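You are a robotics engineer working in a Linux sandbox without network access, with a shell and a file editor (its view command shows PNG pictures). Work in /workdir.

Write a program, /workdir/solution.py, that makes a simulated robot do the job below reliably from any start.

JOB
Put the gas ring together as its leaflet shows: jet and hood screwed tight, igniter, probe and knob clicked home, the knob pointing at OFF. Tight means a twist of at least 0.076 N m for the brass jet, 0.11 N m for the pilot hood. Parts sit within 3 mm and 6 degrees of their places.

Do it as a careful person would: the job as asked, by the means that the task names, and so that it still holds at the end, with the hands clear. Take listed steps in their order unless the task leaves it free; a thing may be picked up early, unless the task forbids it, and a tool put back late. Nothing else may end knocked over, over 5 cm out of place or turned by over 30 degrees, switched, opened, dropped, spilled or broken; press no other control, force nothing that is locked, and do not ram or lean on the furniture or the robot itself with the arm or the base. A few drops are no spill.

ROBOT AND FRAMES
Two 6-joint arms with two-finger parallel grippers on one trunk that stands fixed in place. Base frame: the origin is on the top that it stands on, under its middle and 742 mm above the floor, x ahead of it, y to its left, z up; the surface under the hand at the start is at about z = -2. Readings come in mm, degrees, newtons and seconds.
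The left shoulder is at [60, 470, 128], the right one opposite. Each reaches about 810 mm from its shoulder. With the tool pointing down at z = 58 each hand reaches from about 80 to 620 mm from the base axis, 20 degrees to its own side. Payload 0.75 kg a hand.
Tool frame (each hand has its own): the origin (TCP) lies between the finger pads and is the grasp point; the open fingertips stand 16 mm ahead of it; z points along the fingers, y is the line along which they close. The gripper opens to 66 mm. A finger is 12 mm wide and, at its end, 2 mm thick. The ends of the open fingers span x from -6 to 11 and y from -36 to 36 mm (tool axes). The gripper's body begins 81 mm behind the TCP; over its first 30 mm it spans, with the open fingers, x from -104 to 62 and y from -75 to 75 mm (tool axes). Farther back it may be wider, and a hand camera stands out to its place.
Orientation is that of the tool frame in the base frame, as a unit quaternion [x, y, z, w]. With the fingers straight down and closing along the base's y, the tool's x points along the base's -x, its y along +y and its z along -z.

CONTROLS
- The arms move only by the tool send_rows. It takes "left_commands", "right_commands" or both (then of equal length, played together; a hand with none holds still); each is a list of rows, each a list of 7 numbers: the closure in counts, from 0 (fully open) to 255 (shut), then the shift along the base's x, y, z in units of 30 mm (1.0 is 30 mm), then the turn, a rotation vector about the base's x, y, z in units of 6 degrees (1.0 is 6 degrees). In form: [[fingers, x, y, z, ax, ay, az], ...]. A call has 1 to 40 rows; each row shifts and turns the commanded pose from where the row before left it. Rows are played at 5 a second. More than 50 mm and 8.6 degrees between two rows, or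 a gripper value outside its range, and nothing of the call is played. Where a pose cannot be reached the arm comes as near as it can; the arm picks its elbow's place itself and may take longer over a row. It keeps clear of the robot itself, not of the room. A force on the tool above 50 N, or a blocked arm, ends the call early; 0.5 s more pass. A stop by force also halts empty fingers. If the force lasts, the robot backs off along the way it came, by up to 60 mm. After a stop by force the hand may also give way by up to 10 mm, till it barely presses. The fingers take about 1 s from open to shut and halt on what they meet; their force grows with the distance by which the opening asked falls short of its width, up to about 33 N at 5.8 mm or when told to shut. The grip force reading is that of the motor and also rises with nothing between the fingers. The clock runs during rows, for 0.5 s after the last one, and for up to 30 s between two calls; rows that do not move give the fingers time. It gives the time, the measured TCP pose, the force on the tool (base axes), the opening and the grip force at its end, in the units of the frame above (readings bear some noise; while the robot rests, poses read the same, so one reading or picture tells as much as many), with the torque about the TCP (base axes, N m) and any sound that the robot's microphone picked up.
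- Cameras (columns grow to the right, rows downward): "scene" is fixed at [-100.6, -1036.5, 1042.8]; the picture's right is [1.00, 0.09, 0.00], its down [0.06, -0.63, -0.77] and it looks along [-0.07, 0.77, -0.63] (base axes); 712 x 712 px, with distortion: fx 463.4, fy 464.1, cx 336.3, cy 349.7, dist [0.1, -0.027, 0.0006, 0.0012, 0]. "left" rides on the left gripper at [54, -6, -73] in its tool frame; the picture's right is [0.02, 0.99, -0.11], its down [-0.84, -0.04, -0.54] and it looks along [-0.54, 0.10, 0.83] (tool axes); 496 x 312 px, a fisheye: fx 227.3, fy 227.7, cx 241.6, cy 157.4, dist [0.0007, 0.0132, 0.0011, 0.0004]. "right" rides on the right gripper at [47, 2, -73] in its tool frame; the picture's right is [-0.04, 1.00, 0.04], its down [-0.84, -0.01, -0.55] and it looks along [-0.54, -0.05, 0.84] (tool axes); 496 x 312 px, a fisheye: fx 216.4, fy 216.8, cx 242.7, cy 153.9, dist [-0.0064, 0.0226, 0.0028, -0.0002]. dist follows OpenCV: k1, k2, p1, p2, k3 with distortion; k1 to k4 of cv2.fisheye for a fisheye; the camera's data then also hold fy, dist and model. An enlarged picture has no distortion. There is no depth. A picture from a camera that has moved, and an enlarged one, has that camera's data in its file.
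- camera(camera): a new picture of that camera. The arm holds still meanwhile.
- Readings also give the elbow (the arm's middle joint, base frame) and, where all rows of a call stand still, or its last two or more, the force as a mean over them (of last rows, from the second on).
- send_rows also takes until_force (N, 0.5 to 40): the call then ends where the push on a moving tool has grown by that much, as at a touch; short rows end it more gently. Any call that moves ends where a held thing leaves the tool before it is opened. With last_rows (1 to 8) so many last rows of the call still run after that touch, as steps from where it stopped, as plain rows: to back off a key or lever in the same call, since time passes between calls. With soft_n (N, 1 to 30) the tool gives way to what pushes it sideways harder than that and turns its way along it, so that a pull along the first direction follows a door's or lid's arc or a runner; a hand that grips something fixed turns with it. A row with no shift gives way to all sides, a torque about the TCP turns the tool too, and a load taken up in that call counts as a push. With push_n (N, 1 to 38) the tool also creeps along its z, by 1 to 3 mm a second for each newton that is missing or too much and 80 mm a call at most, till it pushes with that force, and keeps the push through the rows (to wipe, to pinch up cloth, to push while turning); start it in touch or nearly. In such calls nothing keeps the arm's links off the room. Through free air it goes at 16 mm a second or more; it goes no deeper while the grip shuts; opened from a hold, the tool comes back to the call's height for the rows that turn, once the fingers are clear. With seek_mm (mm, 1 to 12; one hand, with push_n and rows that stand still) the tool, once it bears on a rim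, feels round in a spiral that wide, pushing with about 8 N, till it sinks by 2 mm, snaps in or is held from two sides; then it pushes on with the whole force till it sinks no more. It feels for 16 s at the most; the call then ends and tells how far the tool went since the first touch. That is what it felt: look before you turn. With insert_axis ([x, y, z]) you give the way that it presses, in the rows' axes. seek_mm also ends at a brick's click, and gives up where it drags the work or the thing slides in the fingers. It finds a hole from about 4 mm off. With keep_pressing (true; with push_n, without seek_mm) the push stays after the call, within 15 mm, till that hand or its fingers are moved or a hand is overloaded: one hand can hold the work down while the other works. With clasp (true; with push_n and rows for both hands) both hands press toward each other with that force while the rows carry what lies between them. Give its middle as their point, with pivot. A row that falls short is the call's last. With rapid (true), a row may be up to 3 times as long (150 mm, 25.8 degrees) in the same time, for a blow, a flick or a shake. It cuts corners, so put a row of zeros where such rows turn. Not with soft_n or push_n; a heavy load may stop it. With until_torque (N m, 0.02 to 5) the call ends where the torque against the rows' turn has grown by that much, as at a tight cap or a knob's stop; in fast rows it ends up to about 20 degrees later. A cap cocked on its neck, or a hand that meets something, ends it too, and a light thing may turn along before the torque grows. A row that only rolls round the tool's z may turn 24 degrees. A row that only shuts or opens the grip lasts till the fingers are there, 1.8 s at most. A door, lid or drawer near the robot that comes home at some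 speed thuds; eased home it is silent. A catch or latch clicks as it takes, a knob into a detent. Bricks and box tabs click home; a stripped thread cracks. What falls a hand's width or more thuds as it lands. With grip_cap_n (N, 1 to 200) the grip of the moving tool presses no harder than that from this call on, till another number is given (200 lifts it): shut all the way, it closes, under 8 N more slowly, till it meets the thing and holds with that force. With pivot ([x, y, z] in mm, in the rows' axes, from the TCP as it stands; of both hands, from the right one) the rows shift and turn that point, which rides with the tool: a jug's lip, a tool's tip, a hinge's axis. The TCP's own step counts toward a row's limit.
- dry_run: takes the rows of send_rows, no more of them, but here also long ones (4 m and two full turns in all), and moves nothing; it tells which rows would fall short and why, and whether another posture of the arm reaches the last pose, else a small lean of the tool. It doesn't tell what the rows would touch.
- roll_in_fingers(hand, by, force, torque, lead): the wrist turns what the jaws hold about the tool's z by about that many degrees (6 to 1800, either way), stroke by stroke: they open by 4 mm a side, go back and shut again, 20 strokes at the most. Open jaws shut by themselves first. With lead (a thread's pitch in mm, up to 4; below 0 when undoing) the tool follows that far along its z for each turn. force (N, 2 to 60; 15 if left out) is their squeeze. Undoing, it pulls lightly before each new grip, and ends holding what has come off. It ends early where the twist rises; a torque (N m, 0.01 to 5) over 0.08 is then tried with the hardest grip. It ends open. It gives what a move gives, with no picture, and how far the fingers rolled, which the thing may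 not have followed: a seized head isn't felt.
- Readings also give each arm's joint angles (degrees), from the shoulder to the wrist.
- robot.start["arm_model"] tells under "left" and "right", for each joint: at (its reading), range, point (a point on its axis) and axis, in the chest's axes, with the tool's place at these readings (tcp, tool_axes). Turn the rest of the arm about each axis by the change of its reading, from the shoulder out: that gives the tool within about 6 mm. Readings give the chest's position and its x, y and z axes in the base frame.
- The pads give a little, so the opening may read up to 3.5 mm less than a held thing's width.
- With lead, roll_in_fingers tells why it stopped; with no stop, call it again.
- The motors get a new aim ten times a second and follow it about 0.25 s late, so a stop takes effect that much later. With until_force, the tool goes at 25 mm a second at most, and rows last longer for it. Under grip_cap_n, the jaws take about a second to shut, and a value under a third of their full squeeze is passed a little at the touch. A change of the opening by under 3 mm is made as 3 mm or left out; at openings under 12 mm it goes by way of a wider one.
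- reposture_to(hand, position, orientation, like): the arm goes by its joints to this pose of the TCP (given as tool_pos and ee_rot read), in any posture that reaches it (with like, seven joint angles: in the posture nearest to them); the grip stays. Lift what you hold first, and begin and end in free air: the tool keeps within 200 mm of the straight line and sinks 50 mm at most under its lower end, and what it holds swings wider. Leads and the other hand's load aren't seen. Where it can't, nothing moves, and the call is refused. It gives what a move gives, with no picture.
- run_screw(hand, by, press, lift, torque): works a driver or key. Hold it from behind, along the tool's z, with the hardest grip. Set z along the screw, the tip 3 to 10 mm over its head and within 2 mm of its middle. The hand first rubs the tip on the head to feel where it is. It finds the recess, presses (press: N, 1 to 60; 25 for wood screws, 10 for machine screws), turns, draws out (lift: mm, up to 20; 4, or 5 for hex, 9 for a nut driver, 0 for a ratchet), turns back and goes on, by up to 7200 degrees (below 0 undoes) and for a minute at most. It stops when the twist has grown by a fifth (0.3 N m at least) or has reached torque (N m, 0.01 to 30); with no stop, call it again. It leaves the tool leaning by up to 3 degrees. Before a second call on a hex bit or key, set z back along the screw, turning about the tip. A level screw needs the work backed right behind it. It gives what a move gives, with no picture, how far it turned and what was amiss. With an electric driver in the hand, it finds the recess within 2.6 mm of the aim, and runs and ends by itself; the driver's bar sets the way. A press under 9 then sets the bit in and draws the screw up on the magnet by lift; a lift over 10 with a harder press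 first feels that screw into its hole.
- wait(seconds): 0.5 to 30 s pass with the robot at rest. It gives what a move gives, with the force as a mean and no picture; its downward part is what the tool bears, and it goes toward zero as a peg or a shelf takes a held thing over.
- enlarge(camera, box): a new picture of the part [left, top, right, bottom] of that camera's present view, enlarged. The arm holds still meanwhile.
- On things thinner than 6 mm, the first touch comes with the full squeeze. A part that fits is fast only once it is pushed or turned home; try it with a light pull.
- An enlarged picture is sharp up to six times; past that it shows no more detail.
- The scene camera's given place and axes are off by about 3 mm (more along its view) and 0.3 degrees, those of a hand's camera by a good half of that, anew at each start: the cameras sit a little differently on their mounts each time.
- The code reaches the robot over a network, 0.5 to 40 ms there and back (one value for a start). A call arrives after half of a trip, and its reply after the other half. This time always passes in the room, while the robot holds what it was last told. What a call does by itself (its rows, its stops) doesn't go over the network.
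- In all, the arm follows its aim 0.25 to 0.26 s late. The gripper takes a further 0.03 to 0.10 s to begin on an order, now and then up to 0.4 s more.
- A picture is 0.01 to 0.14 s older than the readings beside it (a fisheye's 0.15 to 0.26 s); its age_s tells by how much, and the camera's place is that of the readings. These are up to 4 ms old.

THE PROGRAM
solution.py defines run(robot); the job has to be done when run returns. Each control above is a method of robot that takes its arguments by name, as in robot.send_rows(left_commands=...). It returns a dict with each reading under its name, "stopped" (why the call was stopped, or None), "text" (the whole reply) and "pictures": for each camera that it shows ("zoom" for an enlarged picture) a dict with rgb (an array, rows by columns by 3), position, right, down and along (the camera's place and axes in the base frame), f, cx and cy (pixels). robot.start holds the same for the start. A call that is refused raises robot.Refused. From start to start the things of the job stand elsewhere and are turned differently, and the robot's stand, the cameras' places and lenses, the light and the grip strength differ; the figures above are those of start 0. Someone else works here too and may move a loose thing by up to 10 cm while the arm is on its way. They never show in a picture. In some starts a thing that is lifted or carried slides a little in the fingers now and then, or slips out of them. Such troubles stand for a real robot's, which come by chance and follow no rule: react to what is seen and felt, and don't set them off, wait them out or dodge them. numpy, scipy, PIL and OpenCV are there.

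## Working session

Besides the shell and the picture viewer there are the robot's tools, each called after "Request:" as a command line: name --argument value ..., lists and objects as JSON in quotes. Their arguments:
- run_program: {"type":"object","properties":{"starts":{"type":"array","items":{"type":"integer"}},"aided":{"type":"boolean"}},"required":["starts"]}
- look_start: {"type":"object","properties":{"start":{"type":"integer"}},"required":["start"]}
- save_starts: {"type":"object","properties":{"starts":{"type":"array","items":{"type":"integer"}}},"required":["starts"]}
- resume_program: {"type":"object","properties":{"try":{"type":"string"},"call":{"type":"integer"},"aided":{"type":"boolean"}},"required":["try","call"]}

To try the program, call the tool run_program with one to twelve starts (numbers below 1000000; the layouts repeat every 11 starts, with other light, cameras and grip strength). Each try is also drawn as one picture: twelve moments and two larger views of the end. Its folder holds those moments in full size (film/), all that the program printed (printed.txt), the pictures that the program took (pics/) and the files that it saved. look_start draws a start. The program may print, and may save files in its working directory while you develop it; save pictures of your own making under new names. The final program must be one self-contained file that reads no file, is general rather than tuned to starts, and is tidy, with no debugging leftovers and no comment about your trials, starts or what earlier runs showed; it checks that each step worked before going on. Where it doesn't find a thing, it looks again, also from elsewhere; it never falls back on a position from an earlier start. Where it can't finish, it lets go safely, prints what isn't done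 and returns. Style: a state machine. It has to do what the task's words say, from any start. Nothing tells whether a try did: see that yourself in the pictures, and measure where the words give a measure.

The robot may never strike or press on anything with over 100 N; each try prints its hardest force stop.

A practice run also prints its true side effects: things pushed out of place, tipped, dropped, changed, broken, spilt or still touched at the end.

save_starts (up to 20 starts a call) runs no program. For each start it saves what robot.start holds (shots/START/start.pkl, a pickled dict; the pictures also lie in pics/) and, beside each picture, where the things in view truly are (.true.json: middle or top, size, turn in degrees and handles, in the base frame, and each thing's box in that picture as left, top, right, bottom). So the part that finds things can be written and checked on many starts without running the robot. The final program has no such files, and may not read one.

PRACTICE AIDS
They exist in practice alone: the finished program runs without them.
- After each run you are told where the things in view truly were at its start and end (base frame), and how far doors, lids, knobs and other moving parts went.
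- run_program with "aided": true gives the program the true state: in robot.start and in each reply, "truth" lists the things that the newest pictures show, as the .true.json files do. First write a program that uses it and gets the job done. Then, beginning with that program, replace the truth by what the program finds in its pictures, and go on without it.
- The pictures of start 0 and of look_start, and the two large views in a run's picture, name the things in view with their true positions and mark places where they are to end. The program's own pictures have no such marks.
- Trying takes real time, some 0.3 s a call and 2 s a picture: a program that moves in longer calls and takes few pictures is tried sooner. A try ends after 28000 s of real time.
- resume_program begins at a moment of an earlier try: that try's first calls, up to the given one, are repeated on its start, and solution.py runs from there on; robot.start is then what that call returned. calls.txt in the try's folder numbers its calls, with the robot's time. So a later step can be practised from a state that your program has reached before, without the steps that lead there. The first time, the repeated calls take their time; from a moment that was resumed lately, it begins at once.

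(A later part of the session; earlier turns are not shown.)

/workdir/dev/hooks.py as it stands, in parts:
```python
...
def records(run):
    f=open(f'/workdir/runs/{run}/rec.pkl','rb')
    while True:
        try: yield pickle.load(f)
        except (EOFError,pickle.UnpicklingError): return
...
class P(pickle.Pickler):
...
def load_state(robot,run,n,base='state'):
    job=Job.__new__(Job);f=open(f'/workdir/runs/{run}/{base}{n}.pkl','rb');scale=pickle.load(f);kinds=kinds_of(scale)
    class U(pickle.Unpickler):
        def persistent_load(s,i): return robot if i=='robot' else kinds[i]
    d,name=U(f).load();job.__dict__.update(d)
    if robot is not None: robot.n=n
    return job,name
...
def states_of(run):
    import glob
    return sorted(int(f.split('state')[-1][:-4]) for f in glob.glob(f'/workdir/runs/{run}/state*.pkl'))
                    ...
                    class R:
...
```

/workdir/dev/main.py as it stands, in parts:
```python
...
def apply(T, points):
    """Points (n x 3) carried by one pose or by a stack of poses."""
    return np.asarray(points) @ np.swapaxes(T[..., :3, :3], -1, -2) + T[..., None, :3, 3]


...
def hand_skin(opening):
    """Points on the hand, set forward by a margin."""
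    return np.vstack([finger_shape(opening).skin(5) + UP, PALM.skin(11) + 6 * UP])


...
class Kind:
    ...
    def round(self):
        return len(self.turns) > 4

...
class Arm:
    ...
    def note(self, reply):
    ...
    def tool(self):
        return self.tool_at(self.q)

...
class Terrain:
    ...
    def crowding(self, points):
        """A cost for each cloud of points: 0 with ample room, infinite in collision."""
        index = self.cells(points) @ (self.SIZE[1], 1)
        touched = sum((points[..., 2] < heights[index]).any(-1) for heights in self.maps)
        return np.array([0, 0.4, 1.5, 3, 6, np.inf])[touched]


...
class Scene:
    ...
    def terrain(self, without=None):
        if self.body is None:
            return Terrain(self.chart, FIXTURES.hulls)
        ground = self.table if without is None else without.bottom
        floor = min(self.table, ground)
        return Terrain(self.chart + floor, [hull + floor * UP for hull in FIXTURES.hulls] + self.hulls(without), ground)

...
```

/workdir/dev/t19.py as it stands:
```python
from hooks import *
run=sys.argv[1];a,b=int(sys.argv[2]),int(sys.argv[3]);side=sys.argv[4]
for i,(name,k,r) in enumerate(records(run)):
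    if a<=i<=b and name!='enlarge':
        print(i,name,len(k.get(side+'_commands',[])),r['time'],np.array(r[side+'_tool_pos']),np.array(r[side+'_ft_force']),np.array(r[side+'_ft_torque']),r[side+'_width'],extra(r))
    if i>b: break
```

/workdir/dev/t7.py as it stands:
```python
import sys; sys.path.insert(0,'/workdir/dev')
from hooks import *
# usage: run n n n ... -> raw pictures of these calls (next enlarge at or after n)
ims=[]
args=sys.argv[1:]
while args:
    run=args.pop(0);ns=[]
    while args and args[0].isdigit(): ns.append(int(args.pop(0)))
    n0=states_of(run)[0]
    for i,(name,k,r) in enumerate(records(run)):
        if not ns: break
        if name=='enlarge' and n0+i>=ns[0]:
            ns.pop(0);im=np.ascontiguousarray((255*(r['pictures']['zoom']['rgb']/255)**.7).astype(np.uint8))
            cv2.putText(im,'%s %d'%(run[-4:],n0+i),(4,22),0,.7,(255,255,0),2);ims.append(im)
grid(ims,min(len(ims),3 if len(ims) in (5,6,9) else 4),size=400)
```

View /workdir/pics/m.png

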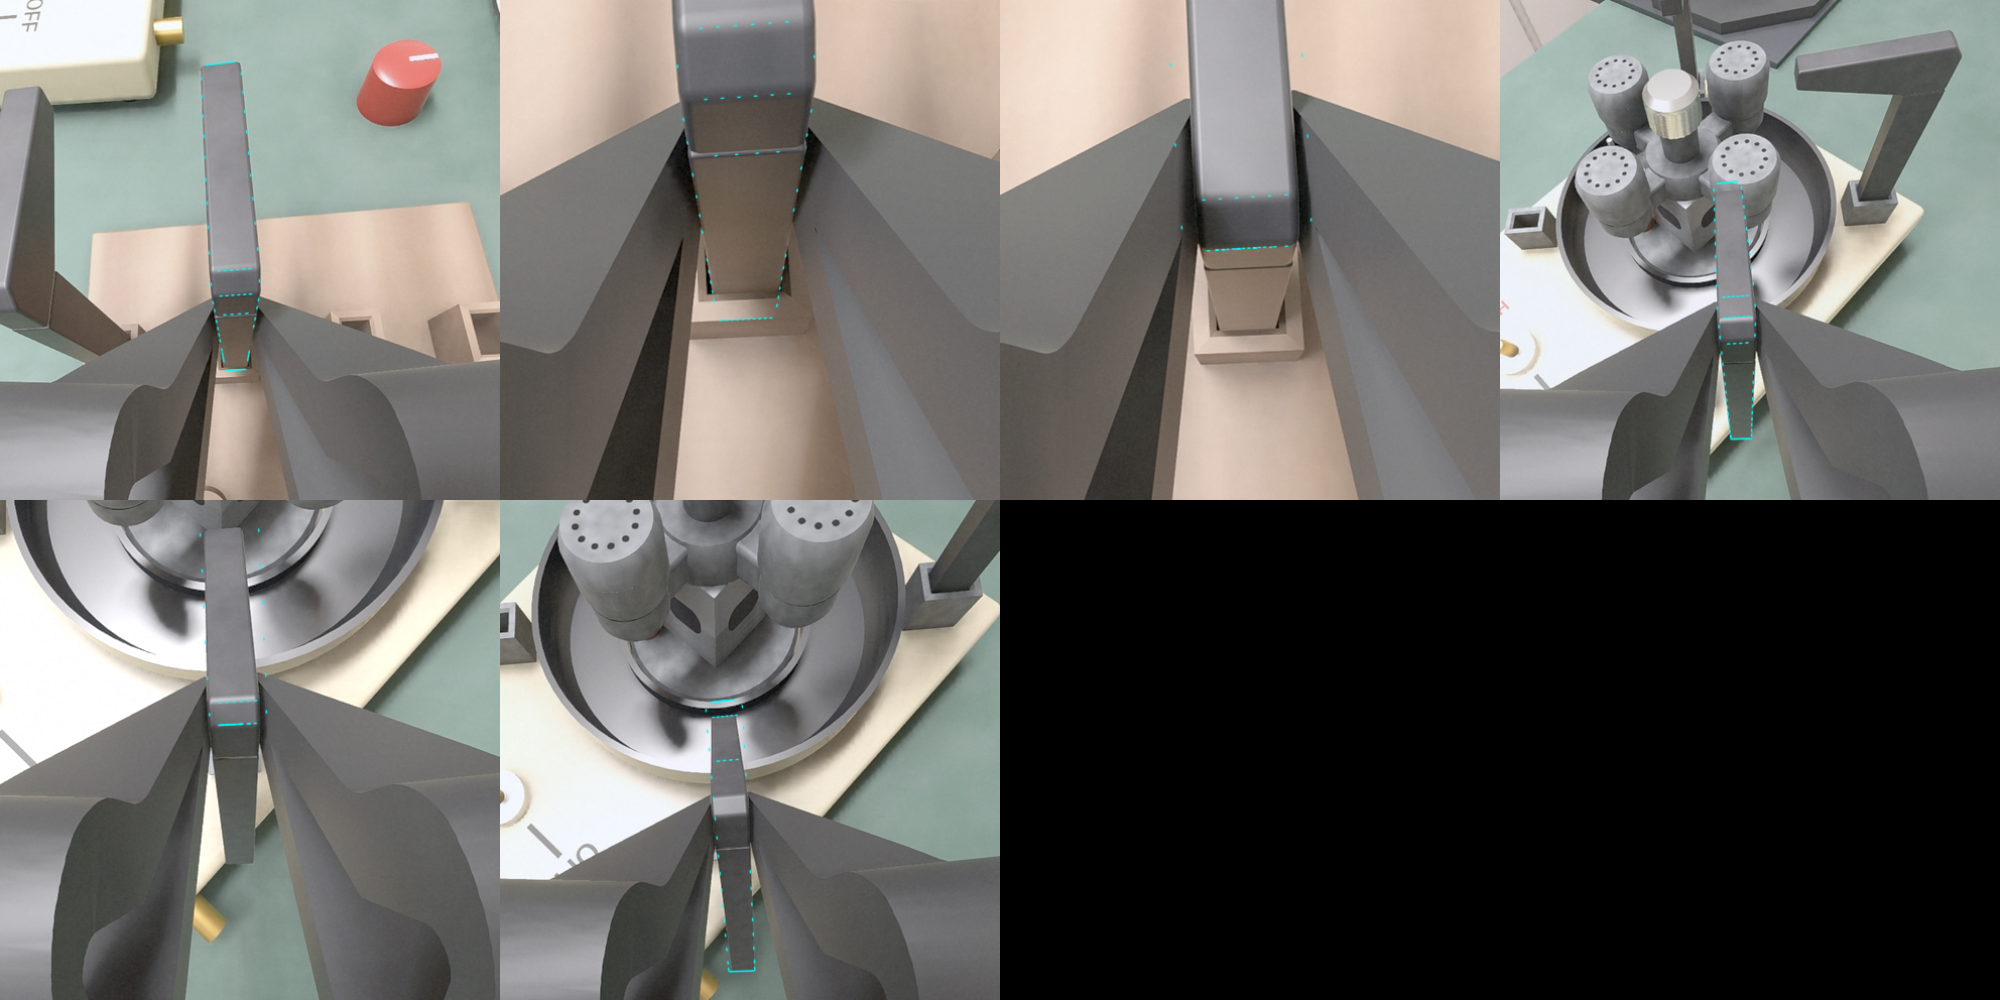

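```bash
cd /workdir && awk '/^> recover 881/{f=1} f' runs/038_start41/log.txt | sed -e 's/  */ /g' | cut -c1-150 | grep -v review | head -64; grep -n -B14 '^> recover 881' runs/038_start41/log.txt | sed -e 's/  */ /g' | cut -c1-150
```

```text
> recover 881 863.4 1875
> search 882 864.5 1876
> take_stock 905 884.1 1893
 found head 0.71 [524.25 -71.52 1.54] [-0. -0. -1.] True
> examine 905 884.1 1915
#92#93#94#95#96#97#98#99#100#101#102#103#104#105#106#107#108#109#110#111#112#113#114#115#116#117#118#119#120#121#122#123#124#125#126#127#128#129#130#1
 settled head 0.66 [524.36 -72.02 2.31] [ 0.01 0.01 -1. ] 0.9
> examine 927 924.4 1948
> plan 927 924.4 1948
PLAN head 7 cost 30.8 R to None False lean 41 [524.25 -71.94 11.61] [170.7 -99.38 7.61]
> approach 927 924.4 1948
#164 part 0.7 0.79 [0.09 0.05 0.5 0.39 0.14 0. ]
#165 part 0.7 0.93 [-0.32 0.01 0.03 0.21 0.05 0. ]
> take 934 942.5 1959
 at part 40.6 [ 6.21 -2.72 -40.55 0.15 0.97 -1.3 ] [-4.4 -2.1 9.7]
take: the fingers missed the head
> plan 940 946.9 1963
PLAN head 7 cost 32.0 R to None False lean 51 [524.03 -72. 11.07] [170.7 -99.38 7.07]
> approach 940 946.9 1963
#166 part 0.63 0.79 [-0.62 -1.08 -0.29 -0.13 -0.49 0. ]
#167 part 0.6 0.71 [-1.04 -0.57 -0.42 0.05 -0.09 0. ]
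> take 947 958.2 1970
 at part -0.1 [-1.02 0.79 0.15 -0.18 -0.06 0.07] [-3. -5.9 1.7]
#168 held 0.57 27.7 [-1.42 0.05 2.99 -0.04 0.18 0.05]
> lift 958 966.2 1977
> carry 964 970.7 1981
> set_down 967 982.1 1992
#169 held 0.58 27.7 [-0.02 -0.06 0.15 0.04 -0.08 -0.04]
 set [-0.62 1.85 -0.14 -0.34 -0.5 0.32] [-1.5 -1.3 9. ]
> release 981 992.2 2002
> plan 988 997.8 2006
PLAN head 7 cost 10.6 R to 7 True lean 40 [170.94 -96.49 6.49] [265.79 30.43 81.64]
> approach 988 997.8 2006
#170 part 0.58 1.0 [-0.4 1.86 -0.47 0.41 -1.21 -0. ]
#171 part 0.57 0.86 [-0.19 -0.15 -0.1 0.07 -0.13 -0. ]
> take 995 1011.7 2016
 at part 33.8 [ 2.58 0.92 -33.76 -0.7 -0.87 0.06] [ 8.1 6.9 11.9]
take: the fingers missed the head
> plan 1002 1017.0 2021
PLAN head 7 cost 10.8 R to 7 True lean 38 [170.35 -94.72 6.17] [265.79 30.43 81.64]
> approach 1002 1017.0 2022
#172 part 0.7 0.21 [ 0.31 -0.08 -0.53 -0.04 -0.03 0. ]
#173 part 0.64 0.21 [-0.08 0.2 0.27 0.28 -0.21 0. ]
> take 1009 1028.2 2029
 at part 21.7 [ -0.16 0.22 -21.67 -0.22 -0.18 0.59] [ 6.7 7.2 11.2]
take: the fingers missed the head
> plan 1016 1033.5 2033
PLAN head 7 cost 11.3 R to 7 True lean 48 [170.1 -94.74 5.89] [265.79 30.43 81.64]
> approach 1016 1033.5 2034
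#174 part 0.69 0.0 [ 0.08 -0.08 -0.22 -0.05 -0.12 -0. ]
#175 part 0.64 0.0 [ 0.07 0.08 -0.02 0.07 -0. -0. ]
> take 1023 1040.3 2040
 at part 24.9 [ -6.87 -1.66 -24.94 0.97 0.67 0.54] [ 7.8 6.5 14.7]
take: the fingers missed the head
> plan 1030 1045.6 2045
PLAN head 7 cost 12.9 R to 7 True lean 38 [169.87 -94.81 5.75] [265.79 30.43 81.64]
> approach 1030 1045.6 2045
#176 part 0.55 1.0 [-0.15 -0.09 0.5 -0.23 0.27 0. ]
#177 part 0.58 0.79 [-0.08 0.09 -0.02 -0.04 0.03 0. ]
> take 1037 1056.8 2054
 at part 16.2 [ 0.17 0.89 -16.25 0.16 -0.09 0.3 ] [ 6.8 5. 13.6]
take: the fingers missed the head
> plan 1045 1062.8 2059
PLAN head 7 cost 13.3 R to 7 True lean 38 [170.33 -94.7 5.98] [265.79 30.43 81.64]
304-#88 part 0.66 1.0 [-0.13 0.18 -0.43 0.2 -0.44 -0. ]
305- CHECK head [ 0.23 -0.43 0.48 0. ] [-0.23 -0.35]
306-> plan 855 835.3 1853
307-PLAN head 7 cost 0.6 R to 7 True lean 0 [ 537.88 -161.81 -8.48] [265.79 30.43 81.64]
308-> approach 855 835.3 1854
309-#89 part 0.71 1.0 [ 0.4 0.51 0.4 0.26 -0.05 0. ]
310-#90 part 0.65 0.93 [-0.07 -0.08 0.21 0.1 -0.07 0. ]
311-> take 863 848.5 1862
312- at part -0.5 [ 0.38 -0.69 0.53 -0.29 -0.22 0.11] [11.2 6.6 -0.1]
313-#91 held 0.66 27.7 [ 0.76 -0.12 -0.49 -0.21 0.77 -0. ]
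314-> lift 874 856.4 1868
315-> carry 880 861.0 1873
316- [881 send_rows] ['heard: thud', 'stopped in row 6 (right hand): the held thing left the tool; the commanded pose is now the measured one']
317-carry: the right arm was stopped: stopped in row 6 (right hand): the held thing left the tool; the commanded pose is now the measured one
318:> recover 881 863.4 1875
```

```bash
cd /workdir && cat src/g_route.py src/e_plan.py
```

```text
# ------------------------------------------------------------------ routes

TWISTS = {"jet": 0.076, "hood": 0.11}  # N m
CLICKS = ("igniter", "probe", "knob")
RELAY = 5.0  # the cost of putting a part down for a new grasp

# One pick and place: the arm, its grasp (index and pose on the part), where the
# part goes, the step whose seat that is (None on the table), and whether it stays there.
Move = namedtuple("Move", "cost side style intent target seat final")


def square(kind, grasps):
    """Whether grasps are near enough to the part's axis for fastening it."""
    limit = 3.5 if kind.name in TWISTS else 22 if kind.name in CLICKS else 180
    return angle_deg(grasps[..., :3, 2], -UP) <= limit


class Router:
    """Finds how a part can get to a seat, by way of stops where one grasp does not do."""

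    def __init__(self, scene, arms, part):
        self.scene, self.arms, self.part, self.kind = scene, arms, part, part.kind
        self.terrain = scene.terrain(part)

    def holds(self, pose, wound=False):
        """For each arm and grasp: the cost of holding the part at a pose, and the best of its symmetric turns.

        With wound, that is one which leaves the wrist a long clockwise stroke.
        """
        kind = self.kind
        tools = pose @ kind.turns[:, None] @ kind.grasps
        costs = np.array([hold_costs(arm, tools, kind.opening, kind.hover, self.terrain) for arm in self.arms])
        rolls = np.array([arm.joints(tools)[..., 5] for arm in self.arms])
        return costs.min(1) + kind.costs / 2, (costs + wound * rolls).argmin(1)

    def free_spots(self):
        """Places on the table with room: two that both arms reach well, and one near the part."""
        heights = self.terrain.maps[0].reshape(Terrain.SIZE)
        bare = heights < self.scene.table + 3
        spots = box(range(120, 520, 10), self.scene.centre[1] + np.arange(-400, 401, 10), [max(self.scene.table, heights.min())])
        room = cv2.distanceTransform(bare.astype(np.uint8), cv2.DIST_L2, 5)[tuple(Terrain.cells(spots).T)] * Terrain.CELL
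        room -= max(self.kind.opening / 2, norm(self.kind.shape.corners[:, :2], axis=1).max())
        reaches = np.array([norm(spots[:, :2] - arm.shoulder[:2], axis=1) for arm in self.arms])
        shared = np.maximum(reaches.max(0) - 530, 0) / 3
        near = norm(spots - self.part.middle, axis=1) / 20 + abs(reaches.min(0) - 380) / 10
        found = []
        for burden in (shared, shared, near):
            k = np.where(room > 10, np.minimum(room, 40) - burden, -np.inf).argmax()
            found += [spots[k]] * bool(room[k] > 10)
            room[norm(spots - spots[k], axis=1) < 60] = 0
        return found

    def stops(self, step):
        """Where the part can be left for a new grasp: (pose, seat, cost)."""
        scene, kind = self.scene, self.kind
        seats = [i for i in scene.todo if STEPS[i].name == kind.name and (i == step or kind.name == "support")]
        stops = [(scene.seat_of(i), i, RELAY) for i in seats]
        rests = [(WORLD, RELAY + 1)] * (kind.name != "support")
        if self.part.pose[2, 2] < 0.7:
            rests += [(rest, RELAY + 3) for rest in kind.rests if abs(rest[2, 2]) < 0.5]
            rests.append((shift(z=-self.part.bottom) @ self.part.pose, RELAY + 25))  # as it is, though it may fall over
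        for spot, (rest, cost) in itertools.product(self.free_spots(), rests):
            headings = rz(range(0, 360, 90)) if kind.name == "knob" and rest is WORLD else kind.attitudes(rest, 45)
            stops += [(shift(*spot) @ heading, None, cost) for heading in headings]
        return stops

    def hardest_seat(self):
        """Of like seats, the one to fill first, so that the others can serve as stops."""
        take = self.holds(self.part.pose)[0]
        seats = {i: self.scene.seat_of(i) for i in self.scene.todo if STEPS[i].name == self.kind.name}
        return max(seats, key=lambda i: ((take + self.holds(seats[i])[0]).min(), norm(seats[i][:3, 3] - self.part.middle)))

    def next_move(self, step, held=None, set_down=False):
        """The first move of the cheapest route.  held is the move whose grasp is already taken, if any."""
        kind, seat = self.kind, self.scene.seat_of(step)
        take, turns = self.holds(self.part.pose, self.part.seat == step and kind.name in TWISTS)
        take = take + self.part.penalties[:len(take)]
        if held:
            take[:] = np.inf
            take[held.side, held.style] = 0
        finish = np.where(square(kind, kind.grasps), self.holds(seat)[0], np.inf)
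        options = [] if set_down else [(take + finish, seat, step, True)]
        if set_down or (take + finish).min() > RELAY + 2:
            stops = self.stops(step)
            leave = np.array([self.holds(pose)[0] for pose, _, _ in stops])
            fees = np.array([fee for _, _, fee in stops])
            ends = finish
            for _ in range(3):
                onward = leave + (fees + np.minimum((leave + ends).min((1, 2)), 99 if set_down else np.inf))[:, None, None]
                ends = np.minimum(finish, onward.min(0))
            options += [(take + costs, pose, index, False) for costs, (pose, index, _) in zip(onward, stops)
                        if index is None or not set_down]
        best = min(options, key=lambda option: option[0].min(), default=None)
        if best is None or np.isinf(best[0].min()):
            return None
        side, style = np.unravel_index(best[0].argmin(), take.shape)
        intent = held.intent if held else kind.turns[turns[side, style]] @ kind.grasps[style]
        return Move(best[0].min(), side, style, intent, *best[1:])
# ---------------------------------------------------------------- planning

STAND_OFF = 42.0  # of the hand before it goes in for a grasp
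REACH = 590.0  # from the shoulder to the wrist, while travelling
BOARD = 7.3  # the height of the rack's board
LEAFLET_SLOPE = 1.75  # it leans back on a stand at the table's far side


def disc(radius):
    return cv2.getStructuringElement(cv2.MORPH_ELLIPSE, (2 * radius + 1,) * 2)


class Terrain:
    """A height map of the table, with copies that are grown sideways by rising margins."""

    CELL, CORNER, SIZE = 2.0, np.array([-200, -1200]), np.array([520, 1200])

    def __init__(self, chart, hulls, ground=-np.inf):
        heights = np.maximum(chart, self.paint(hulls), dtype=np.float32)
        heights[abs(heights - ground) < 3] = ground  # the surface that a part lies on is as high as the part says
        self.maps = np.array([cv2.dilate(heights, disc(radius)).ravel() for radius in (0, 1, 2, 4, 8)])

    @classmethod
    def cells(cls, points):
        return np.clip(np.round((points[..., :2] - cls.CORNER) / cls.CELL), 0, cls.SIZE - 1).astype(np.int32)

    @classmethod
    def places(cls):
        return np.dstack([*(np.indices(cls.SIZE) * cls.CELL + cls.CORNER[:, None, None]), np.zeros(cls.SIZE)])

    @classmethod
    def paint(cls, hulls):
        heights = np.full(cls.SIZE, -99, np.float32)
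        for hull in sorted(hulls, key=lambda corners: corners[:, 2].max()):
            cv2.fillConvexPoly(heights, cv2.convexHull(cls.cells(hull)[:, ::-1].copy()), hull[:, 2].max())
        return heights

    @classmethod
    def uncharted(cls):
        """What is allowed for before the table has been looked at."""
        return np.clip(LEAFLET_SLOPE * (cls.places()[..., 0] - 490), 100, 260).astype(np.float32)

    @classmethod
    def carve(cls, pictures, table, known, holders):
        """Chart the things that have no model: wherever a picture shows bare table, the line of sight is free."""
        places = cls.places()
        heights = np.full(cls.SIZE, 110, np.float32)
        for z in (0, 12, 25, 40, 60, 85):
            unsure = heights > z
            free = sum(p.share(TABLE, places[unsure, None] + (table + z) * UP) for p in pictures)
            heights[unsure] = np.where(free > (z > 0), z, heights[unsure])
        heights = cv2.medianBlur(heights, 5)
        x, bare = places[..., 0], heights == 0
        near, far = np.where(bare, x, 999).min(0), np.where(bare, x, 0).max(0)
        wall = np.percentile(far[bare.any(0)], 85)
        far = ndimage.minimum_filter1d(ndimage.median_filter(np.where(far > 440, far, wall), 61), 25)
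        heights[(x < near) | (cv2.dilate(cls.paint(known), disc(5)) > table)] = 0
        heights = np.minimum(heights, 4 * cls.CELL * cv2.distanceTransform((heights > 0).astype(np.uint8), cv2.DIST_L2, 5))
        heights = cv2.morphologyEx(heights, cv2.MORPH_OPEN, disc(5))
        if holders:
            heights[(cv2.dilate(cls.paint([np.vstack(holders)]), disc(20)) > table) & ~bare] = BOARD
        beyond = np.where(far < wall - 90, np.minimum(LEAFLET_SLOPE * (x - far), 260), 900)
        return np.where(x > wall + 30, 900, np.where(x > far, beyond, heights)).astype(np.float32)

    def crowding(self, points):
        """A cost for each cloud of points: 0 with ample room, infinite in collision."""
        index = self.cells(points) @ (self.SIZE[1], 1)
        touched = sum((points[..., 2] < heights[index]).any(-1) for heights in self.maps)
        return np.array([0, 0.4, 1.5, 3, 6, np.inf])[touched]


def hold_costs(arm, tools, opening, lift, terrain):
    """What it costs to take or leave a part at each of these tool poses."""
    lean = angle_deg(tools[..., :3, 2], -UP)
    glance = angle_deg((tools @ arm.mount)[..., :3, 2], -UP)
    cost = arm.strain(tools) + arm.strain(tools @ shift(z=-STAND_OFF)) / 2 + arm.strain(shift(z=lift) @ tools) / 2
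    cost += np.where(lean > 56, np.inf, lean / 25 + (lean / 35) ** 2) + np.maximum(glance - 40, 0) / 15
    able = np.isfinite(cost)
    cost[able] += terrain.crowding(apply(tools[able], hand_skin(opening)))
    return cost


def raised(arm, T, height, reach):
    """Joint angles for the tool pose lifted to that height, and drawn in till the wrist is within reach."""
    if height <= T[2, 3] and reach == REACH:
        return arm.joints(T)
    T = shift(z=height - T[2, 3]) @ T
    wrist = T[:3, 3] - HAND * T[:3, 2] - arm.shoulder
    excess = max(0, 1 - np.sqrt(max(reach ** 2 - wrist[2] ** 2, 200 ** 2)) / norm(wrist[:2]))
    return np.clip(arm.joints(shift(*-excess * wrist[:2]) @ T), LOWER_LIMITS - 5 * DEG, UPPER_LIMITS + 2 * DEG)


def between(a, b, n):
    """Joint angles from a to b in about n steps, the first and the last half as long."""
    return a + np.r_[(np.arange(n) + 0.5) / n, 1][:, None] * (b - a)


def find_path(arm, goal, terrain, load):
    """Joint angles that take the hand, and the points load (tool frame), up and over to above a pose."""
    skin = np.vstack([hand_skin(20)[::2], hand_skin(66)[::2], load])
    low = max(arm.tool[2, 3], goal[2, 3])
    options = []
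    for reach, height in itertools.product((REACH, 420), np.arange(low, max(low, 290) + 1, 15)):
        vias = [raised(arm, T, height, r) for T, r in ((arm.tool, REACH), (arm.tool, reach), (goal, reach), (goal, REACH))]
        path, cost = list(arm.line(arm.tool, arm.tool_at(vias[0]), 25)), 0
        for a, b in zip(vias, vias[1:]):
            if (a != b).any():
                n = int(max(norm((arm.tool_at(b) - arm.tool_at(a))[:3, 3]) / 38, abs(b - a).max() / (8 * DEG))) + 1
                path += list(between(a, b, n))
                cost = max(cost, terrain.crowding(apply(arm.tool_at(between(a, b, 3 * n)), skin) - 11 * UP).max())
        options.append((cost, -height, path))
        if cost < 1:
            break
    return min(options, key=lambda option: option[:2])[2]


def viewpoints(arm, point, distances, terrain):
    """Tool poses, clear of everything, from which the camera sees a point over its fingers."""
    cameras = np.array([shift(*point) @ rz(heading) @ ry(180 - slant) @ rz(roll) @ shift(z=-distance) @ rx(-12)
                        for heading in range(0, 360, 45) for slant in (12, 30, 46)
                        for roll in range(0, 360, 45) for distance in distances])
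    tools = cameras @ inv(arm.mount)
    tools = tools[(arm.strain(tools) < 0.6) & (angle_deg(tools[:, :3, 2], -UP) < 48)]
    return tools[terrain.crowding(apply(tools, hand_skin(66)[::3]) - 25 * UP) == 0]


def varied(arm, tools, count):
    """Some of these tool poses whose joint angles differ widely, in the order of the wrist's roll."""
    q = arm.joints(tools) * (2, 2, 2, 1.5, 1.5, 0.8)
    gap = norm(q - arm.q * (2, 2, 2, 1.5, 1.5, 0.8), axis=1)
    chosen = []
    for _ in range(min(count, len(tools))):
        chosen.append(gap.argmax())
        gap = np.minimum(gap, norm(q - q[chosen[-1]], axis=1))
    return tools[sorted(chosen, key=lambda i: -q[i, 5] * np.copysign(1, arm.q[5]))]


def resight(picture, shape, body, scale):
    """Fit the nominal body where it looks as the true one should by the present calibration."""
    picture.update()
    expected = picture.view @ body
    expected[:3, 3] /= scale
    return locate(picture, shape, picture.camera @ expected, 8)


def calibrate(arms, sightings, body):
    """Find the arms' joint offsets and camera mounts from sightings (picture, fit) of the nominal body.

    Gives the body's pose and scale, and the root mean square of the weighted residuals.
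    """
    least = max(0.5, 0.85 * np.median([fit.score for _, fit in sightings] or [0]))
    sightings = [(picture, picture.view @ fit.pose, fit.information) for picture, fit in sightings if fit.score > least]
    if any(sum(picture.arm is arm for picture, _, _ in sightings) < 3 for arm in arms):
        raise Trouble("too few pictures show the body")
    noise = np.diag(np.r_[[0.25] * 3, [0.06 * DEG] * 3] ** 2)
    weights = [inv(np.linalg.cholesky(inv(information) + noise)) for _, _, information in sightings]
    sigma = np.r_[[2.5 * DEG] * 6, [2.0] * 3, [0.25 * DEG] * 3, [1.5] * 3, [0.5 * DEG] * 3]
    for arm in arms:
        arm.given_mount = exp(np.mean(arm.mounts_read, axis=0))
    heading = np.arctan2(body[1, 0], body[0, 0])

    def adopt(x):
        for arm, errors in zip(arms, x[5:].reshape(-1, 18) * sigma):
            arm.offsets, arm.mount = errors[:6], arm.given_mount @ exp(errors[6:12])
            arm.stand = shift(*arm.shoulder) @ exp(errors[12:]) @ shift(*-arm.shoulder)
        return shift(*(body[:2, 3] + 40 * x[:2]), 10 * x[2]) @ turn(2, heading + 0.2 * x[3]), 1 + 0.06 * x[4]

    def residuals(x):
        pose, scale = adopt(x)
        out = []
        for (picture, seen, _), weight in zip(sightings, weights):
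            picture.update()
            expected = picture.view @ pose
            expected[:3, 3] /= scale
            out.append(weight @ log(inv(seen) @ expected))
        return np.r_[np.ravel(out), x]

    best = least_squares(residuals, np.zeros(5 + 18 * len(arms)), loss="soft_l1", f_scale=2.0).x
    return *adopt(best), np.sqrt(np.mean(residuals(best) ** 2))
```

```bash
cd /workdir && cat src/d_arm.py; python3 dev/t19.py 038_start41 988 1016 right | cut -c1-170
```

```text
# -------------------------------------------------------------------- arms

SLACK = np.array([0.2, 0.9, 0.45, 0.18, 0.28, 0.18]) * DEG  # half the joints' friction band
STIFFNESS = np.array([100.0, 205, 200, 30, 100, 6]) * 1000  # N mm per radian
TOUCH = 9.5  # N: an upward force that the joints' friction does not explain
FULL_GRIP = 200  # N: lifts the cap on the grip
# Points on the hand, and how far the robot keeps them from its mast's axis.
BUMPERS = np.array([(0, -34, -9, 70), (0, 34, -9, 70), (0, -63, -101, 44), (0, 63, -101, 44), (-87, 0, -159, 40), (0, 0, -124, 73)])


class Arm:
    """One arm with its gripper and camera.

    q holds the joint angles as read, aim those that are commanded.  The true
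    angles differ from q by constant offsets, which calibration finds.
    """

    def __init__(self, robot, side):
        self.robot, self.side = robot, side
        start = robot.start
        self.shoulder = np.add(start["arm_model"][side]["point"][1], np.round(start["chest position"]))
        self.offsets, self.stand = np.zeros(6), np.eye(4)
        self.mounts_read = []
        self.calm = True
        self.closure, self.grip = 0.0, FULL_GRIP
        self.snaps = 0  # parts that were heard to snap in while this arm moved, less those heard to pop out
        self.note(start)
        self.aim = self.q
        self.lens = start["pictures"][side]
        self.mount = self.given_mount = inv(self.tool) @ camera_pose(self.lens)

    def note(self, reply):
        T = shift(*reply[self.side + "_tool_pos"])
        T[:3, :3] = Rotation.from_quat(reply[self.side + "_ee_rot"]).as_matrix()
        self.q = solve(self.shoulder, T)
        self.width = reply[self.side + "_width"]
        self.force = np.array(reply[self.side + "_ft_force"])
        self.twist = -T[:3, 2] @ reply[self.side + "_ft_torque"]  # against a clockwise roll
        heard = reply["text"].partition("heard:")[2]
        self.snaps += heard.count("snap") - heard.count("pop")

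    def tool_at(self, q):
        return self.stand @ links(self.shoulder, q + self.offsets)[1]

    @property
    def tool(self):
        return self.tool_at(self.q)

    def joints(self, T):
        return solve(self.shoulder, inv(self.stand) @ T) - self.offsets

    def strain(self, T):
        """A cost of tool poses: infinite out of reach, high near the joints' limits, the mast or the shoulder."""
        q, foot = self.joints(T), self.shoulder[:2]
        out = (T[..., :3, 3] - HAND * T[..., :3, 2])[..., :2] - foot
        along = np.clip(-out @ foot / (out * out).sum(-1), 0, 1)
        forearm = norm(foot + along[..., None] * out, axis=-1, keepdims=True) - 60
        points = apply(links(self.shoulder, q)[1], BUMPERS[:, :3])[..., :2]
        hand = (np.minimum(norm(points, axis=-1), norm(points - foot, axis=-1) - 78) - BUMPERS[:, 3]).min(-1, keepdims=True)
        room = np.concatenate([np.minimum(q - LOWER_LIMITS, UPPER_LIMITS - q) / DEG, forearm / 2, hand], -1)
        squeeze = np.clip(1 - room / 15, 0, 1)
        return np.where(room.min(-1) < 0, np.inf, (squeeze + 2 * squeeze ** 3).sum(-1))

    def zoom(self, centre, half):
        """A picture of a square of the camera's view."""
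        if not self.calm:
            self.note(self.robot.wait(seconds=0.5))
            self.calm = True
        size = np.array(self.lens["rgb"].shape[1::-1])
        half = np.clip(half, 42, size[1] / 2)
        centre = np.clip(centre, half, size - half)
        data = self.robot.enlarge(camera=self.side, box=np.r_[centre - half, centre + half].tolist())["pictures"]["zoom"]
        self.mounts_read.append(log(inv(links(self.shoulder, self.q)[1]) @ camera_pose(data)))
        return Picture(data, self)

    def picture(self, point, radius):
        """A picture of the ball of that radius round a point."""
        X = apply(inv(self.tool @ self.mount), [point])[0]
        aside = norm(X[:2]) + 1e-9
        centre = X[:2] / aside * np.arctan2(aside, X[2]) * self.lens["f"] + (self.lens["cx"], self.lens["cy"])
        return self.zoom(centre, np.arctan2(radius, norm(X)) * self.lens["f"])

    def panorama(self):
        """A wide picture, and overlapping sharper ones of what lies beyond the fingertips."""
        return [self.zoom((self.lens["cx"] + aside, 0), half) for aside, half in ((0, np.inf), (-95, 72), (0, 88), (95, 72))]

    def command(self, aim):
        """The pose to command so that the arm sags to these joint angles."""
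        reach = norm((links(self.shoulder, aim)[1] @ shift(z=-130))[:2, 3] - self.shoulder[:2])
        return links(self.shoulder, aim - np.array([0, reach / 310, 0.4, 0, 0, 0]) * DEG)[1]

    def play(self, aims, grip=FULL_GRIP):
        """Command these joint angles one after the other."""
        rows = []
        for aim in aims:
            A, B = self.command(self.aim), self.command(aim)
            step = np.r_[(B - A)[:3, 3] / 30, log(B @ inv(A))[3:] / (6 * DEG)]
            n = int(max(norm(step[:3]) / 1.65, norm(step[3:]) / 1.42)) + 1
            rows += [[self.closure, *(step / n).round(5).tolist()]] * n
            self.aim = aim
        for i in range(0, len(rows), 40):
            options = {} if grip == self.grip else {"grip_cap_n": grip}
            reply = self.robot.send_rows(**{self.side + "_commands": rows[i:i + 40]}, **options)
            self.grip = grip
            self.note(reply)
            self.calm = False
            if reply["stopped"]:
                self.aim = self.q
                raise Trouble(f"the {self.side} arm was stopped: {reply['stopped']}")

    def rest(self):
        self.play([self.aim])

    def set_jaws(self, opening):
        self.closure = float(np.clip(255 * (1 - opening / 66), 0, 255))

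    def jaws(self, opening):
        self.set_jaws(opening)
        self.rest()

    def follow(self, path):
        """Go through joint angles in free air, leading each joint by its friction."""
        aims, start, q, lead = [], self.q, self.q, np.clip(self.aim - self.q, -SLACK, SLACK)
        for goal in path:
            lead = np.clip(lead + 5 * (goal - q), -SLACK, SLACK)
            aims.append(goal + lead)
            q = goal
        self.play(aims + aims[-1:])
        dragged = (abs(lead) >= SLACK) & (abs(self.q - start) > SLACK)
        self.aim = self.q + np.where(dragged, lead, np.clip(self.aim - self.q, -SLACK, SLACK))

    def line(self, start, end, pace):
        """Joint angles along a straight line between two tool poses."""
        move = log(inv(start) @ end)
        n = int(max(norm(move[:3]) / pace, norm(move[3:]) / (8 * DEG))) + 1
        return self.joints(np.array([start @ exp(move * k / n) for k in range(1, n + 1)]))

    def glide(self, T, pace=15):
        self.follow(self.line(self.tool, T, pace))

    def joint_step(self, step, twist=np.zeros(3), tip=PAD):
        """The change of the joints that shifts the tool and turns it about the point tip (tool frame)."""
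        J = jacobian(self.shoulder, self.q + self.offsets)
        return np.linalg.solve(J, np.r_[step - np.cross(twist, self.tool[:3, :3] @ tip), twist])

    def error(self, goal, tip):
        """The way from the point tip (tool frame) to its place at a tool pose."""
        return (goal - self.tool)[:3] @ np.r_[tip, 1]

    def reversal(self, way):
        """What takes the load off the joints and carries them through their friction, if going that way turns them back."""
        lead, change = self.aim - self.q, self.joint_step(30 * way)
        return (lead @ change < 0) * (np.clip(np.clip(lead, -SLACK, SLACK) + change, -0.8 * SLACK, 0.8 * SLACK) - lead)

    def creep(self, goal, way, tip, pace=(2, 10), gain=0.5, lag=22.0):
        """Go along the unit vector way to a tool pose in short steps that keep the point tip on its line.

        Ends early where the hand bears on something or lags that far behind.  Gives the distance that is left.
        """
        behind, error, lead = 0.0, self.error(goal, tip), self.reversal(way)
        while error @ way > 0.6 and behind < lag and (self.force[2] < TOUCH or way[2] > 0):
            left = error @ way
            step = min(np.clip(0.35 * left, *pace), max(left, 1.0))
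            twist = 0.7 * gain * log(goal @ inv(self.tool))[3:]
            self.play([self.aim + lead + self.joint_step(gain * (error - left * way) + step * way, twist, tip)])
            error, lead = self.error(goal, tip), 0
            behind = max(0.0, behind + step - 1.3 * (left - error @ way))
        return error @ way

    def centre(self, goal, tip):
        """Bring the point tip right over its place, without going down."""
        for _ in range(6):
            error = self.error(goal, tip) * (1, 1, 0)
            if norm(error) < 0.55 or self.force[2] > TOUCH:
                break
            self.play([self.aim + self.joint_step(0.55 * error)])

    def flex(self, force, tip=PAD):
        """How far the command must shift for the point tip to push harder by that force."""
        J = jacobian(self.shoulder, self.q)
        return np.r_[force, np.cross(self.tool[:3, :3] @ tip, force)] @ J / STIFFNESS

    def press(self, newtons):
        self.play([self.aim + self.flex(-newtons * UP)])

    def wiggle(self, degrees, tip):
        """Twist to and fro about the upright through the point tip, which takes the friction out of a close fit."""
        axis = shift(*apply(self.tool, [tip])[0])
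        path = self.joints(axis @ rz(degrees * np.array([1, 2, 1, 0, -1, -2, -1, 0]) / 2) @ inv(axis) @ self.tool)
        self.play(np.clip(path, LOWER_LIMITS - 5 * DEG, UPPER_LIMITS + 5 * DEG) + self.aim - self.q)

    def lower(self, goal, tip, slack, catch, degrees, firmer):
        """Creep down to within slack of a pose.

        Where the point tip sticks no farther than catch from its line, it is pushed
        toward that and wiggled, and each time pressed down by firmer newtons more.
        """
        sideways, snaps = np.zeros(6), self.snaps
        for _ in range(6):
            if self.creep(goal, -UP, tip, (2, 3.5), 0.3) < slack:
                break
            error = self.error(goal, tip) * (1, 1, 0)
            print("   stuck", self.error(goal, tip), self.force)  #DBG
            if norm(error) > catch or self.snaps != snaps:
                break
            push = self.flex(0.9 * error / max(norm(error), 0.8), tip)
            sideways += push
            self.play([self.aim + push + self.flex(-firmer * UP) * (self.force[2] < 17)])
            self.wiggle(degrees, tip)
        if sideways.any():
            self.play([self.aim - sideways])
            self.creep(goal, -UP, tip, (2, 3.5), 0.3)

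    def unload(self):
        for _ in range(6):
            if self.force[2] < 8:
                break
            self.press(0.6 * (3 - self.force[2]))

    def roll(self, degrees, grip=FULL_GRIP):
        """Turn the wrist alone; clockwise, as seen along the fingers, is above 0."""
        steps = np.linspace(0, degrees * DEG, int(abs(degrees) / 8.2) + 2)[1:]
        self.play(self.aim + steps[:, None] * np.eye(6)[5], grip)
988 send_rows 1 997.8 [136.4 -99.3  46.6] [ 0.8 -0.1 -5.1] [0.18 0.05 0.13] 43.9 []
989 send_rows 39 1007.0 [219.  -91.8 145.6] [-6.9 -7.8 -1.8] [ 0.08 -0.15 -0.1 ] 43.9 []
990 send_rows 5 1008.5 [220.7 -89.2  50.8] [ 0.5 -0.1  3.4] [-0.12  0.11  0.12] 43.9 []
991 wait 0 1009.6 [220.7 -89.2  50.8] [1.9 0.4 3.3] [-0.14  0.07  0.1 ] 43.9 []
993 send_rows 2 1010.7 [214.  -88.1  48.1] [7.6 6.6 3.4] [-0.41 -0.03  0.08] 43.9 []
994 wait 0 1011.7 [213.8 -88.2  48.2] [6.8 7.3 3.1] [-0.46 -0.09  0.1 ] 43.9 []
996 send_rows 1 1012.7 [209.7 -87.4  47.4] [ 8.1  6.9 11.9] [-1.21 -0.6   0.47] 43.9 []
997 send_rows 1 1013.4 [209.5 -87.4  47.4] [ 8.3  7.1 12.5] [-1.22 -0.58  0.45] 43.9 []
998 send_rows 1 1014.1 [214.5 -89.2  53.2] [-1.2 -2.4 -2.3] [ 0.1  -0.08 -0.17] 43.9 []
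999 send_rows 1 1014.8 [220.7 -90.6  60.5] [-0.5 -0.9 -4. ] [ 0.17 -0.1  -0.15] 43.9 []
1000 send_rows 1 1015.5 [226.1 -89.3  68.9] [-1.2  0.  -3.6] [ 0.12 -0.08 -0.1 ] 43.9 []
1001 send_rows 1 1016.3 [231.8 -89.5  76.2] [-1.1  0.1 -4.8] [ 0.14 -0.09 -0.13] 43.9 []
1002 send_rows 1 1017.0 [235.9 -88.8  81. ] [ 0.9  2.3 -3.1] [ 0.02  0.05 -0.04] 43.9 []
1003 send_rows 27 1023.7 [209.2 -90.5 124.6] [ 6.9  9.  -1.1] [-0.07  0.05  0.01] 43.9 []
1004 send_rows 4 1025.0 [214.5 -89.   53. ] [-0.3  0.2  3. ] [-0.15  0.02  0.06] 43.9 []
1005 wait 0 1026.0 [214.5 -89.   53. ] [0.3 0.2 3. ] [-0.1   0.07  0.11] 43.9 []
1007 send_rows 2 1027.2 [206.6 -87.5  46.1] [0.7 1.3 3.3] [-0.13  0.12  0.13] 43.9 []
1008 wait 0 1028.2 [206.6 -87.5  46.1] [1.4 1.  2.8] [-0.11  0.07  0.15] 43.9 []
1010 send_rows 1 1029.2 [199.7 -88.4  36.1] [ 6.7  7.2 11.2] [-0.79 -0.75  0.36] 43.9 []
1011 send_rows 1 1029.9 [199.3 -88.4  36. ] [ 5.4  6.1 11.2] [-0.74 -0.75  0.25] 43.9 []
1012 send_rows 1 1030.6 [206.4 -90.1  41.8] [-3.2 -3.  -3.1] [ 0.05 -0.19 -0.08] 43.9 []
1013 send_rows 1 1031.4 [211.5 -90.2  49.5] [-1.8 -1.1 -4.1] [ 0.11 -0.12 -0.11] 43.9 []
1014 send_rows 1 1032.1 [216.4 -90.   54.7] [-1.1  0.1 -5.3] [ 0.14 -0.11 -0.1 ] 43.9 []
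1015 send_rows 1 1032.8 [222.  -90.1  62.9] [-0.1  0.5 -5. ] [ 0.12 -0.06 -0.11] 43.9 []
1016 send_rows 1 1033.5 [226.2 -90.1  68.7] [-0.6  0.  -4.8] [ 0.09 -0.11 -0.05] 43.9 []
```

```bash
cd /workdir && grep -A3 -E '^PLAN (igniter|probe)' runs/038_start41/log.txt | sed -e 's/  */ /g' | cut -c1-130; grep -E 'found support' runs/038_start41/log.txt; python3 dev/t19.py 038_start41 928 940 right | cut -c1-170; cat > dev/t27.py <<'E'
import sys; sys.path.insert(0,'/workdir/dev')
from hooks import *
run='038_start41';R={}
for i,(name,k,r) in enumerate(records(run)):
    if name!='enlarge' and i>920: R[i]=r
S=states_of(run)
for n in sorted(R):
    if R[n]['right_ft_force'][2]>9.5 and R.get(n-1,{'right_ft_force':[0,0,0]})['right_ft_force'][2]<9.5:
        job,_=load_state(None,run,max(s for s in S if s<=n));a=job.arms[1];a.note(R[n])
        sk=hand_skin(44);P=apply(a.tool,sk);t=job.scene.terrain(job.part)
        Q=np.vstack([apply(p.pose,p.kind.skin) for p in job.scene.loose if p is not job.part])
        D=norm(P[:,None]-Q,axis=2);i,k=np.unravel_index(D.argmin(),D.shape)
        print(n,a.tool[:3,3],a.tool[:3,2],a.tool[:3,0],'crowd',t.crowding(P),'near',round(D.min()),sk[i],Q[k],R[n]['right_ft_force'],R[n]['right_ft_torque'])
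E
python3 dev/t27.py | sed -e 's/  */ /g'; python3 dev/t7.py 038_start41 992 1006 1020 1034
```

```text
PLAN igniter 1 cost 2.3 R to 1 True lean 20 [ 327.69 -254.68 0.71] [287.45 94.61 33.25]
> approach 394 428.7 1461
#21 part 0.72 1.0 [-0.19 0.34 2.06 -0.18 0.19 -0. ]
#22 part 0.7 1.0 [ 0.13 -0.12 0.3 -0.05 -0.14 0. ]
--
PLAN probe 2 cost 1.5 R to 2 True lean 10 [ 404.19 -244.87 0.74] [241.8 93.41 33.86]
> approach 460 494.8 1523
#29 part 0.67 0.93 [ 0.2 -0.82 1.19 0.11 -0.05 0. ]
#30 part 0.66 0.93 [ 0.06 -0.24 0.52 -0.1 0. -0. ]
   found support 0.72 [ 283.44 -171.63   42.99] [0.01 0.   1.  ] False
   found support 0.69 [ 429.34 -156.2    44.28] [0.01 0.01 1.  ] False
   found support 0.66 [ 332.21 -167.82   43.87] [0.04 0.   1.  ] False
   found support 0.58 [ 379.72 -158.76   44.36] [-0.02  0.02  1.  ] False
928 send_rows 36 938.0 [490.8 -72.5  95. ] [ 7.8 11.7 -1.8] [0.02 0.02 0.02] 43.9 []
929 send_rows 4 939.3 [488.  -68.8  48.1] [1.2 1.5 3.6] [-0.07  0.1  -0.14] 43.9 []
930 wait 0 940.3 [488.  -68.8  48.1] [1.2 0.8 2.8] [-0.13  0.09 -0.14] 43.9 []
932 send_rows 3 941.5 [494.5 -69.5  43.2] [-5.5 -2.6  9.9] [-0.86  0.47 -0.34] 43.9 []
933 wait 0 942.5 [494.6 -69.4  43.3] [-4.4 -2.1  9.7] [-0.85  0.51 -0.34] 43.9 []
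935 send_rows 1 943.4 [494.7 -69.4  43.3] [-5.1 -3.7  8.7] [-0.82  0.49 -0.31] 43.9 []
936 send_rows 1 944.1 [489.7 -72.2  42.6] [ 8.3  8.9 -1. ] [-0.13  0.1   0.16] 43.9 []
937 send_rows 1 944.8 [481.1 -72.   46.5] [ 7.1  7.9 -3.3] [ 0.12 -0.1   0.17] 43.9 []
938 send_rows 1 945.5 [476.1 -70.8  56.6] [ 6.6  9.1 -2.2] [ 0.01 -0.04  0.05] 43.9 []
939 send_rows 1 946.2 [470.7 -70.   65.4] [ 6.8  8.7 -2.9] [ 0.13 -0.01  0.11] 43.9 []
940 send_rows 1 946.9 [465.1 -70.1  73.1] [ 7.   9.8 -1.9] [ 0.13 -0.04  0.12] 43.9 []
932 [495.68 -69.42 45.6 ] [ 0.67 0. -0.75] [0.75 0.02 0.67] crowd 1.5 near 6 [-18. 51.1 -77.34] [ 430.27 -126.02 89.43] [-5.5, -2.6, 9.9] [-0.86, 0.47, -0.34]
996 [210.32 -93.77 42.6 ] [-0.61 0.01 -0.79] [-0.79 -0.02 0.61] crowd 1.5 near 6 [-18. -45.72 -77.34] [ 275.33 -142.76 88.28] [8.1, 6.9, 11.9] [-1.21, -0.6, 0.47]
1010 [200.35 -94.95 31.37] [-0.62 -0. -0.79] [ 0.79 0.01 -0.62] crowd 1.5 near 5 [ 20. 45.72 -89. ] [ 275.33 -142.76 88.28] [6.7, 7.2, 11.2] [-0.79, -0.75, 0.36]
1025 [202.04 -93.15 34.75] [-0.73 0.02 -0.68] [ 0.68 0.01 -0.73] crowd inf near 1 [ 20. 67.24 -87.21] [ 279.53 -162.58 78.13] [7.8, 6.5, 14.7] [-1.39, -0.53, 0.54]
1039 [201.34 -93.68 27.2 ] [-0.62 -0. -0.79] [-0.79 -0.01 0.62] crowd 1.5 near 6 [-18. -56.48 -88.1 ] [ 276.32 -151.34 85.34] [6.8, 5.0, 13.6] [-0.99, -0.45, 0.45]
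1062 [219.88 -93. 47.65] [-0.74 0.01 -0.67] [ 0.67 0.01 -0.74] crowd inf near 2 [ 20. 78. -76.45] [ 288.12 -170.84 84.93] [0.1, -0.5, 12.0] [-0.49, -0.59, -0.02]
1065 [216.88 -91.87 44.34] [-0.74 0.01 -0.68] [ 0.68 0.01 -0.74] crowd inf near 2 [ 20. 78. -76.45] [ 288.16 -171.11 78.74] [6.3, 6.7, 26.2] [-1.56, -1.99, 0.37]
1068 [216.08 -91.98 44.24] [-0.74 0.01 -0.68] [ 0.68 0.01 -0.74] crowd inf near 3 [ 20. 78. -76.45] [ 288.16 -171.11 78.74] [5.5, 4.4, 26.7] [-1.46, -2.19, 0.13]
1083 [199.89 -95.31 27.49] [-0.62 0. -0.78] [-0.78 -0.02 0.62] crowd 1.5 near 7 [-18. -45.72 -88.1 ] [ 275.34 -142.79 82.11] [5.9, 3.7, 10.5] [-0.84, -0.36, 0.45]
1098 [199.62 -95.41 26.61] [-0.61 0. -0.79] [ 0.79 0.01 -0.61] crowd 1.5 near 6 [ 20. 45.72 -89. ] [ 275.34 -142.79 82.11] [5.9, 3.3, 9.6] [-0.72, -0.11, 0.38]
1106 [220.43 -92.43 44.1 ] [-0.73 0.01 -0.68] [ 0.68 0.01 -0.73] crowd inf near 3 [ 8.24 52.43 -68. ] [ 275.34 -142.79 82.11] [2.0, 1.7, 12.0] [-0.57, -0.68, 0.08]
1109 [216.5 -91.28 44.49] [-0.74 0.02 -0.68] [ 0.68 0.01 -0.74] crowd inf near 3 [ 20. 78. -76.45] [ 288.16 -171.11 78.74] [5.7, 8.4, 24.4] [-1.55, -1.85, 0.54]
1112 [216.32 -91.28 44.4 ] [-0.74 0.02 -0.68] [ 0.68 0. -0.74] crowd inf near 3 [ 20. 78. -76.45] [ 288.16 -171.11 78.74] [1.9, 2.7, 20.7] [-1.05, -1.74, -0.07]
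1128 [200.42 -94.31 27.16] [-0.62 0.01 -0.78] [-0.78 0. 0.62] crowd 1.5 near 7 [-18. -45.72 -88.1 ] [ 275.34 -142.79 82.11] [8.0, 6.0, 19.6] [-1.54, -0.54, 0.65]
1144 [194.3 -94.75 25.86] [-0.62 0.01 -0.79] [ 0.79 -0.01 -0.62] crowd 0.4 near 11 [ 20. 45.72 -89. ] [ 275.34 -142.79 82.11] [7.8, 4.1, 17.3] [-1.58, -0.39, 0.56]
1155 [215.1 -92. 43.35] [-0.74 0.01 -0.68] [ 0.68 0. -0.74] crowd inf near 4 [ 12.94 52.43 -68. ] [ 275.34 -142.79 82.11] [5.8, 5.4, 23.3] [-1.61, -1.81, 0.39]
1158 [213.89 -92.41 43.44] [-0.74 0.01 -0.68] [ 0.68 -0. -0.74] crowd inf near 4 [ 20. 78. -87.21] [ 288.12 -170.84 84.93] [5.3, 3.6, 23.8] [-1.43, -2.0, 0.03]
1173 [199.5 -94.91 27.19] [-0.62 0. -0.78] [-0.78 -0.01 0.62] crowd 1.5 near 7 [-18. -45.72 -88.1 ] [ 275.34 -142.79 82.11] [5.2, 3.4, 10.0] [-0.82, -0.23, 0.37]
```

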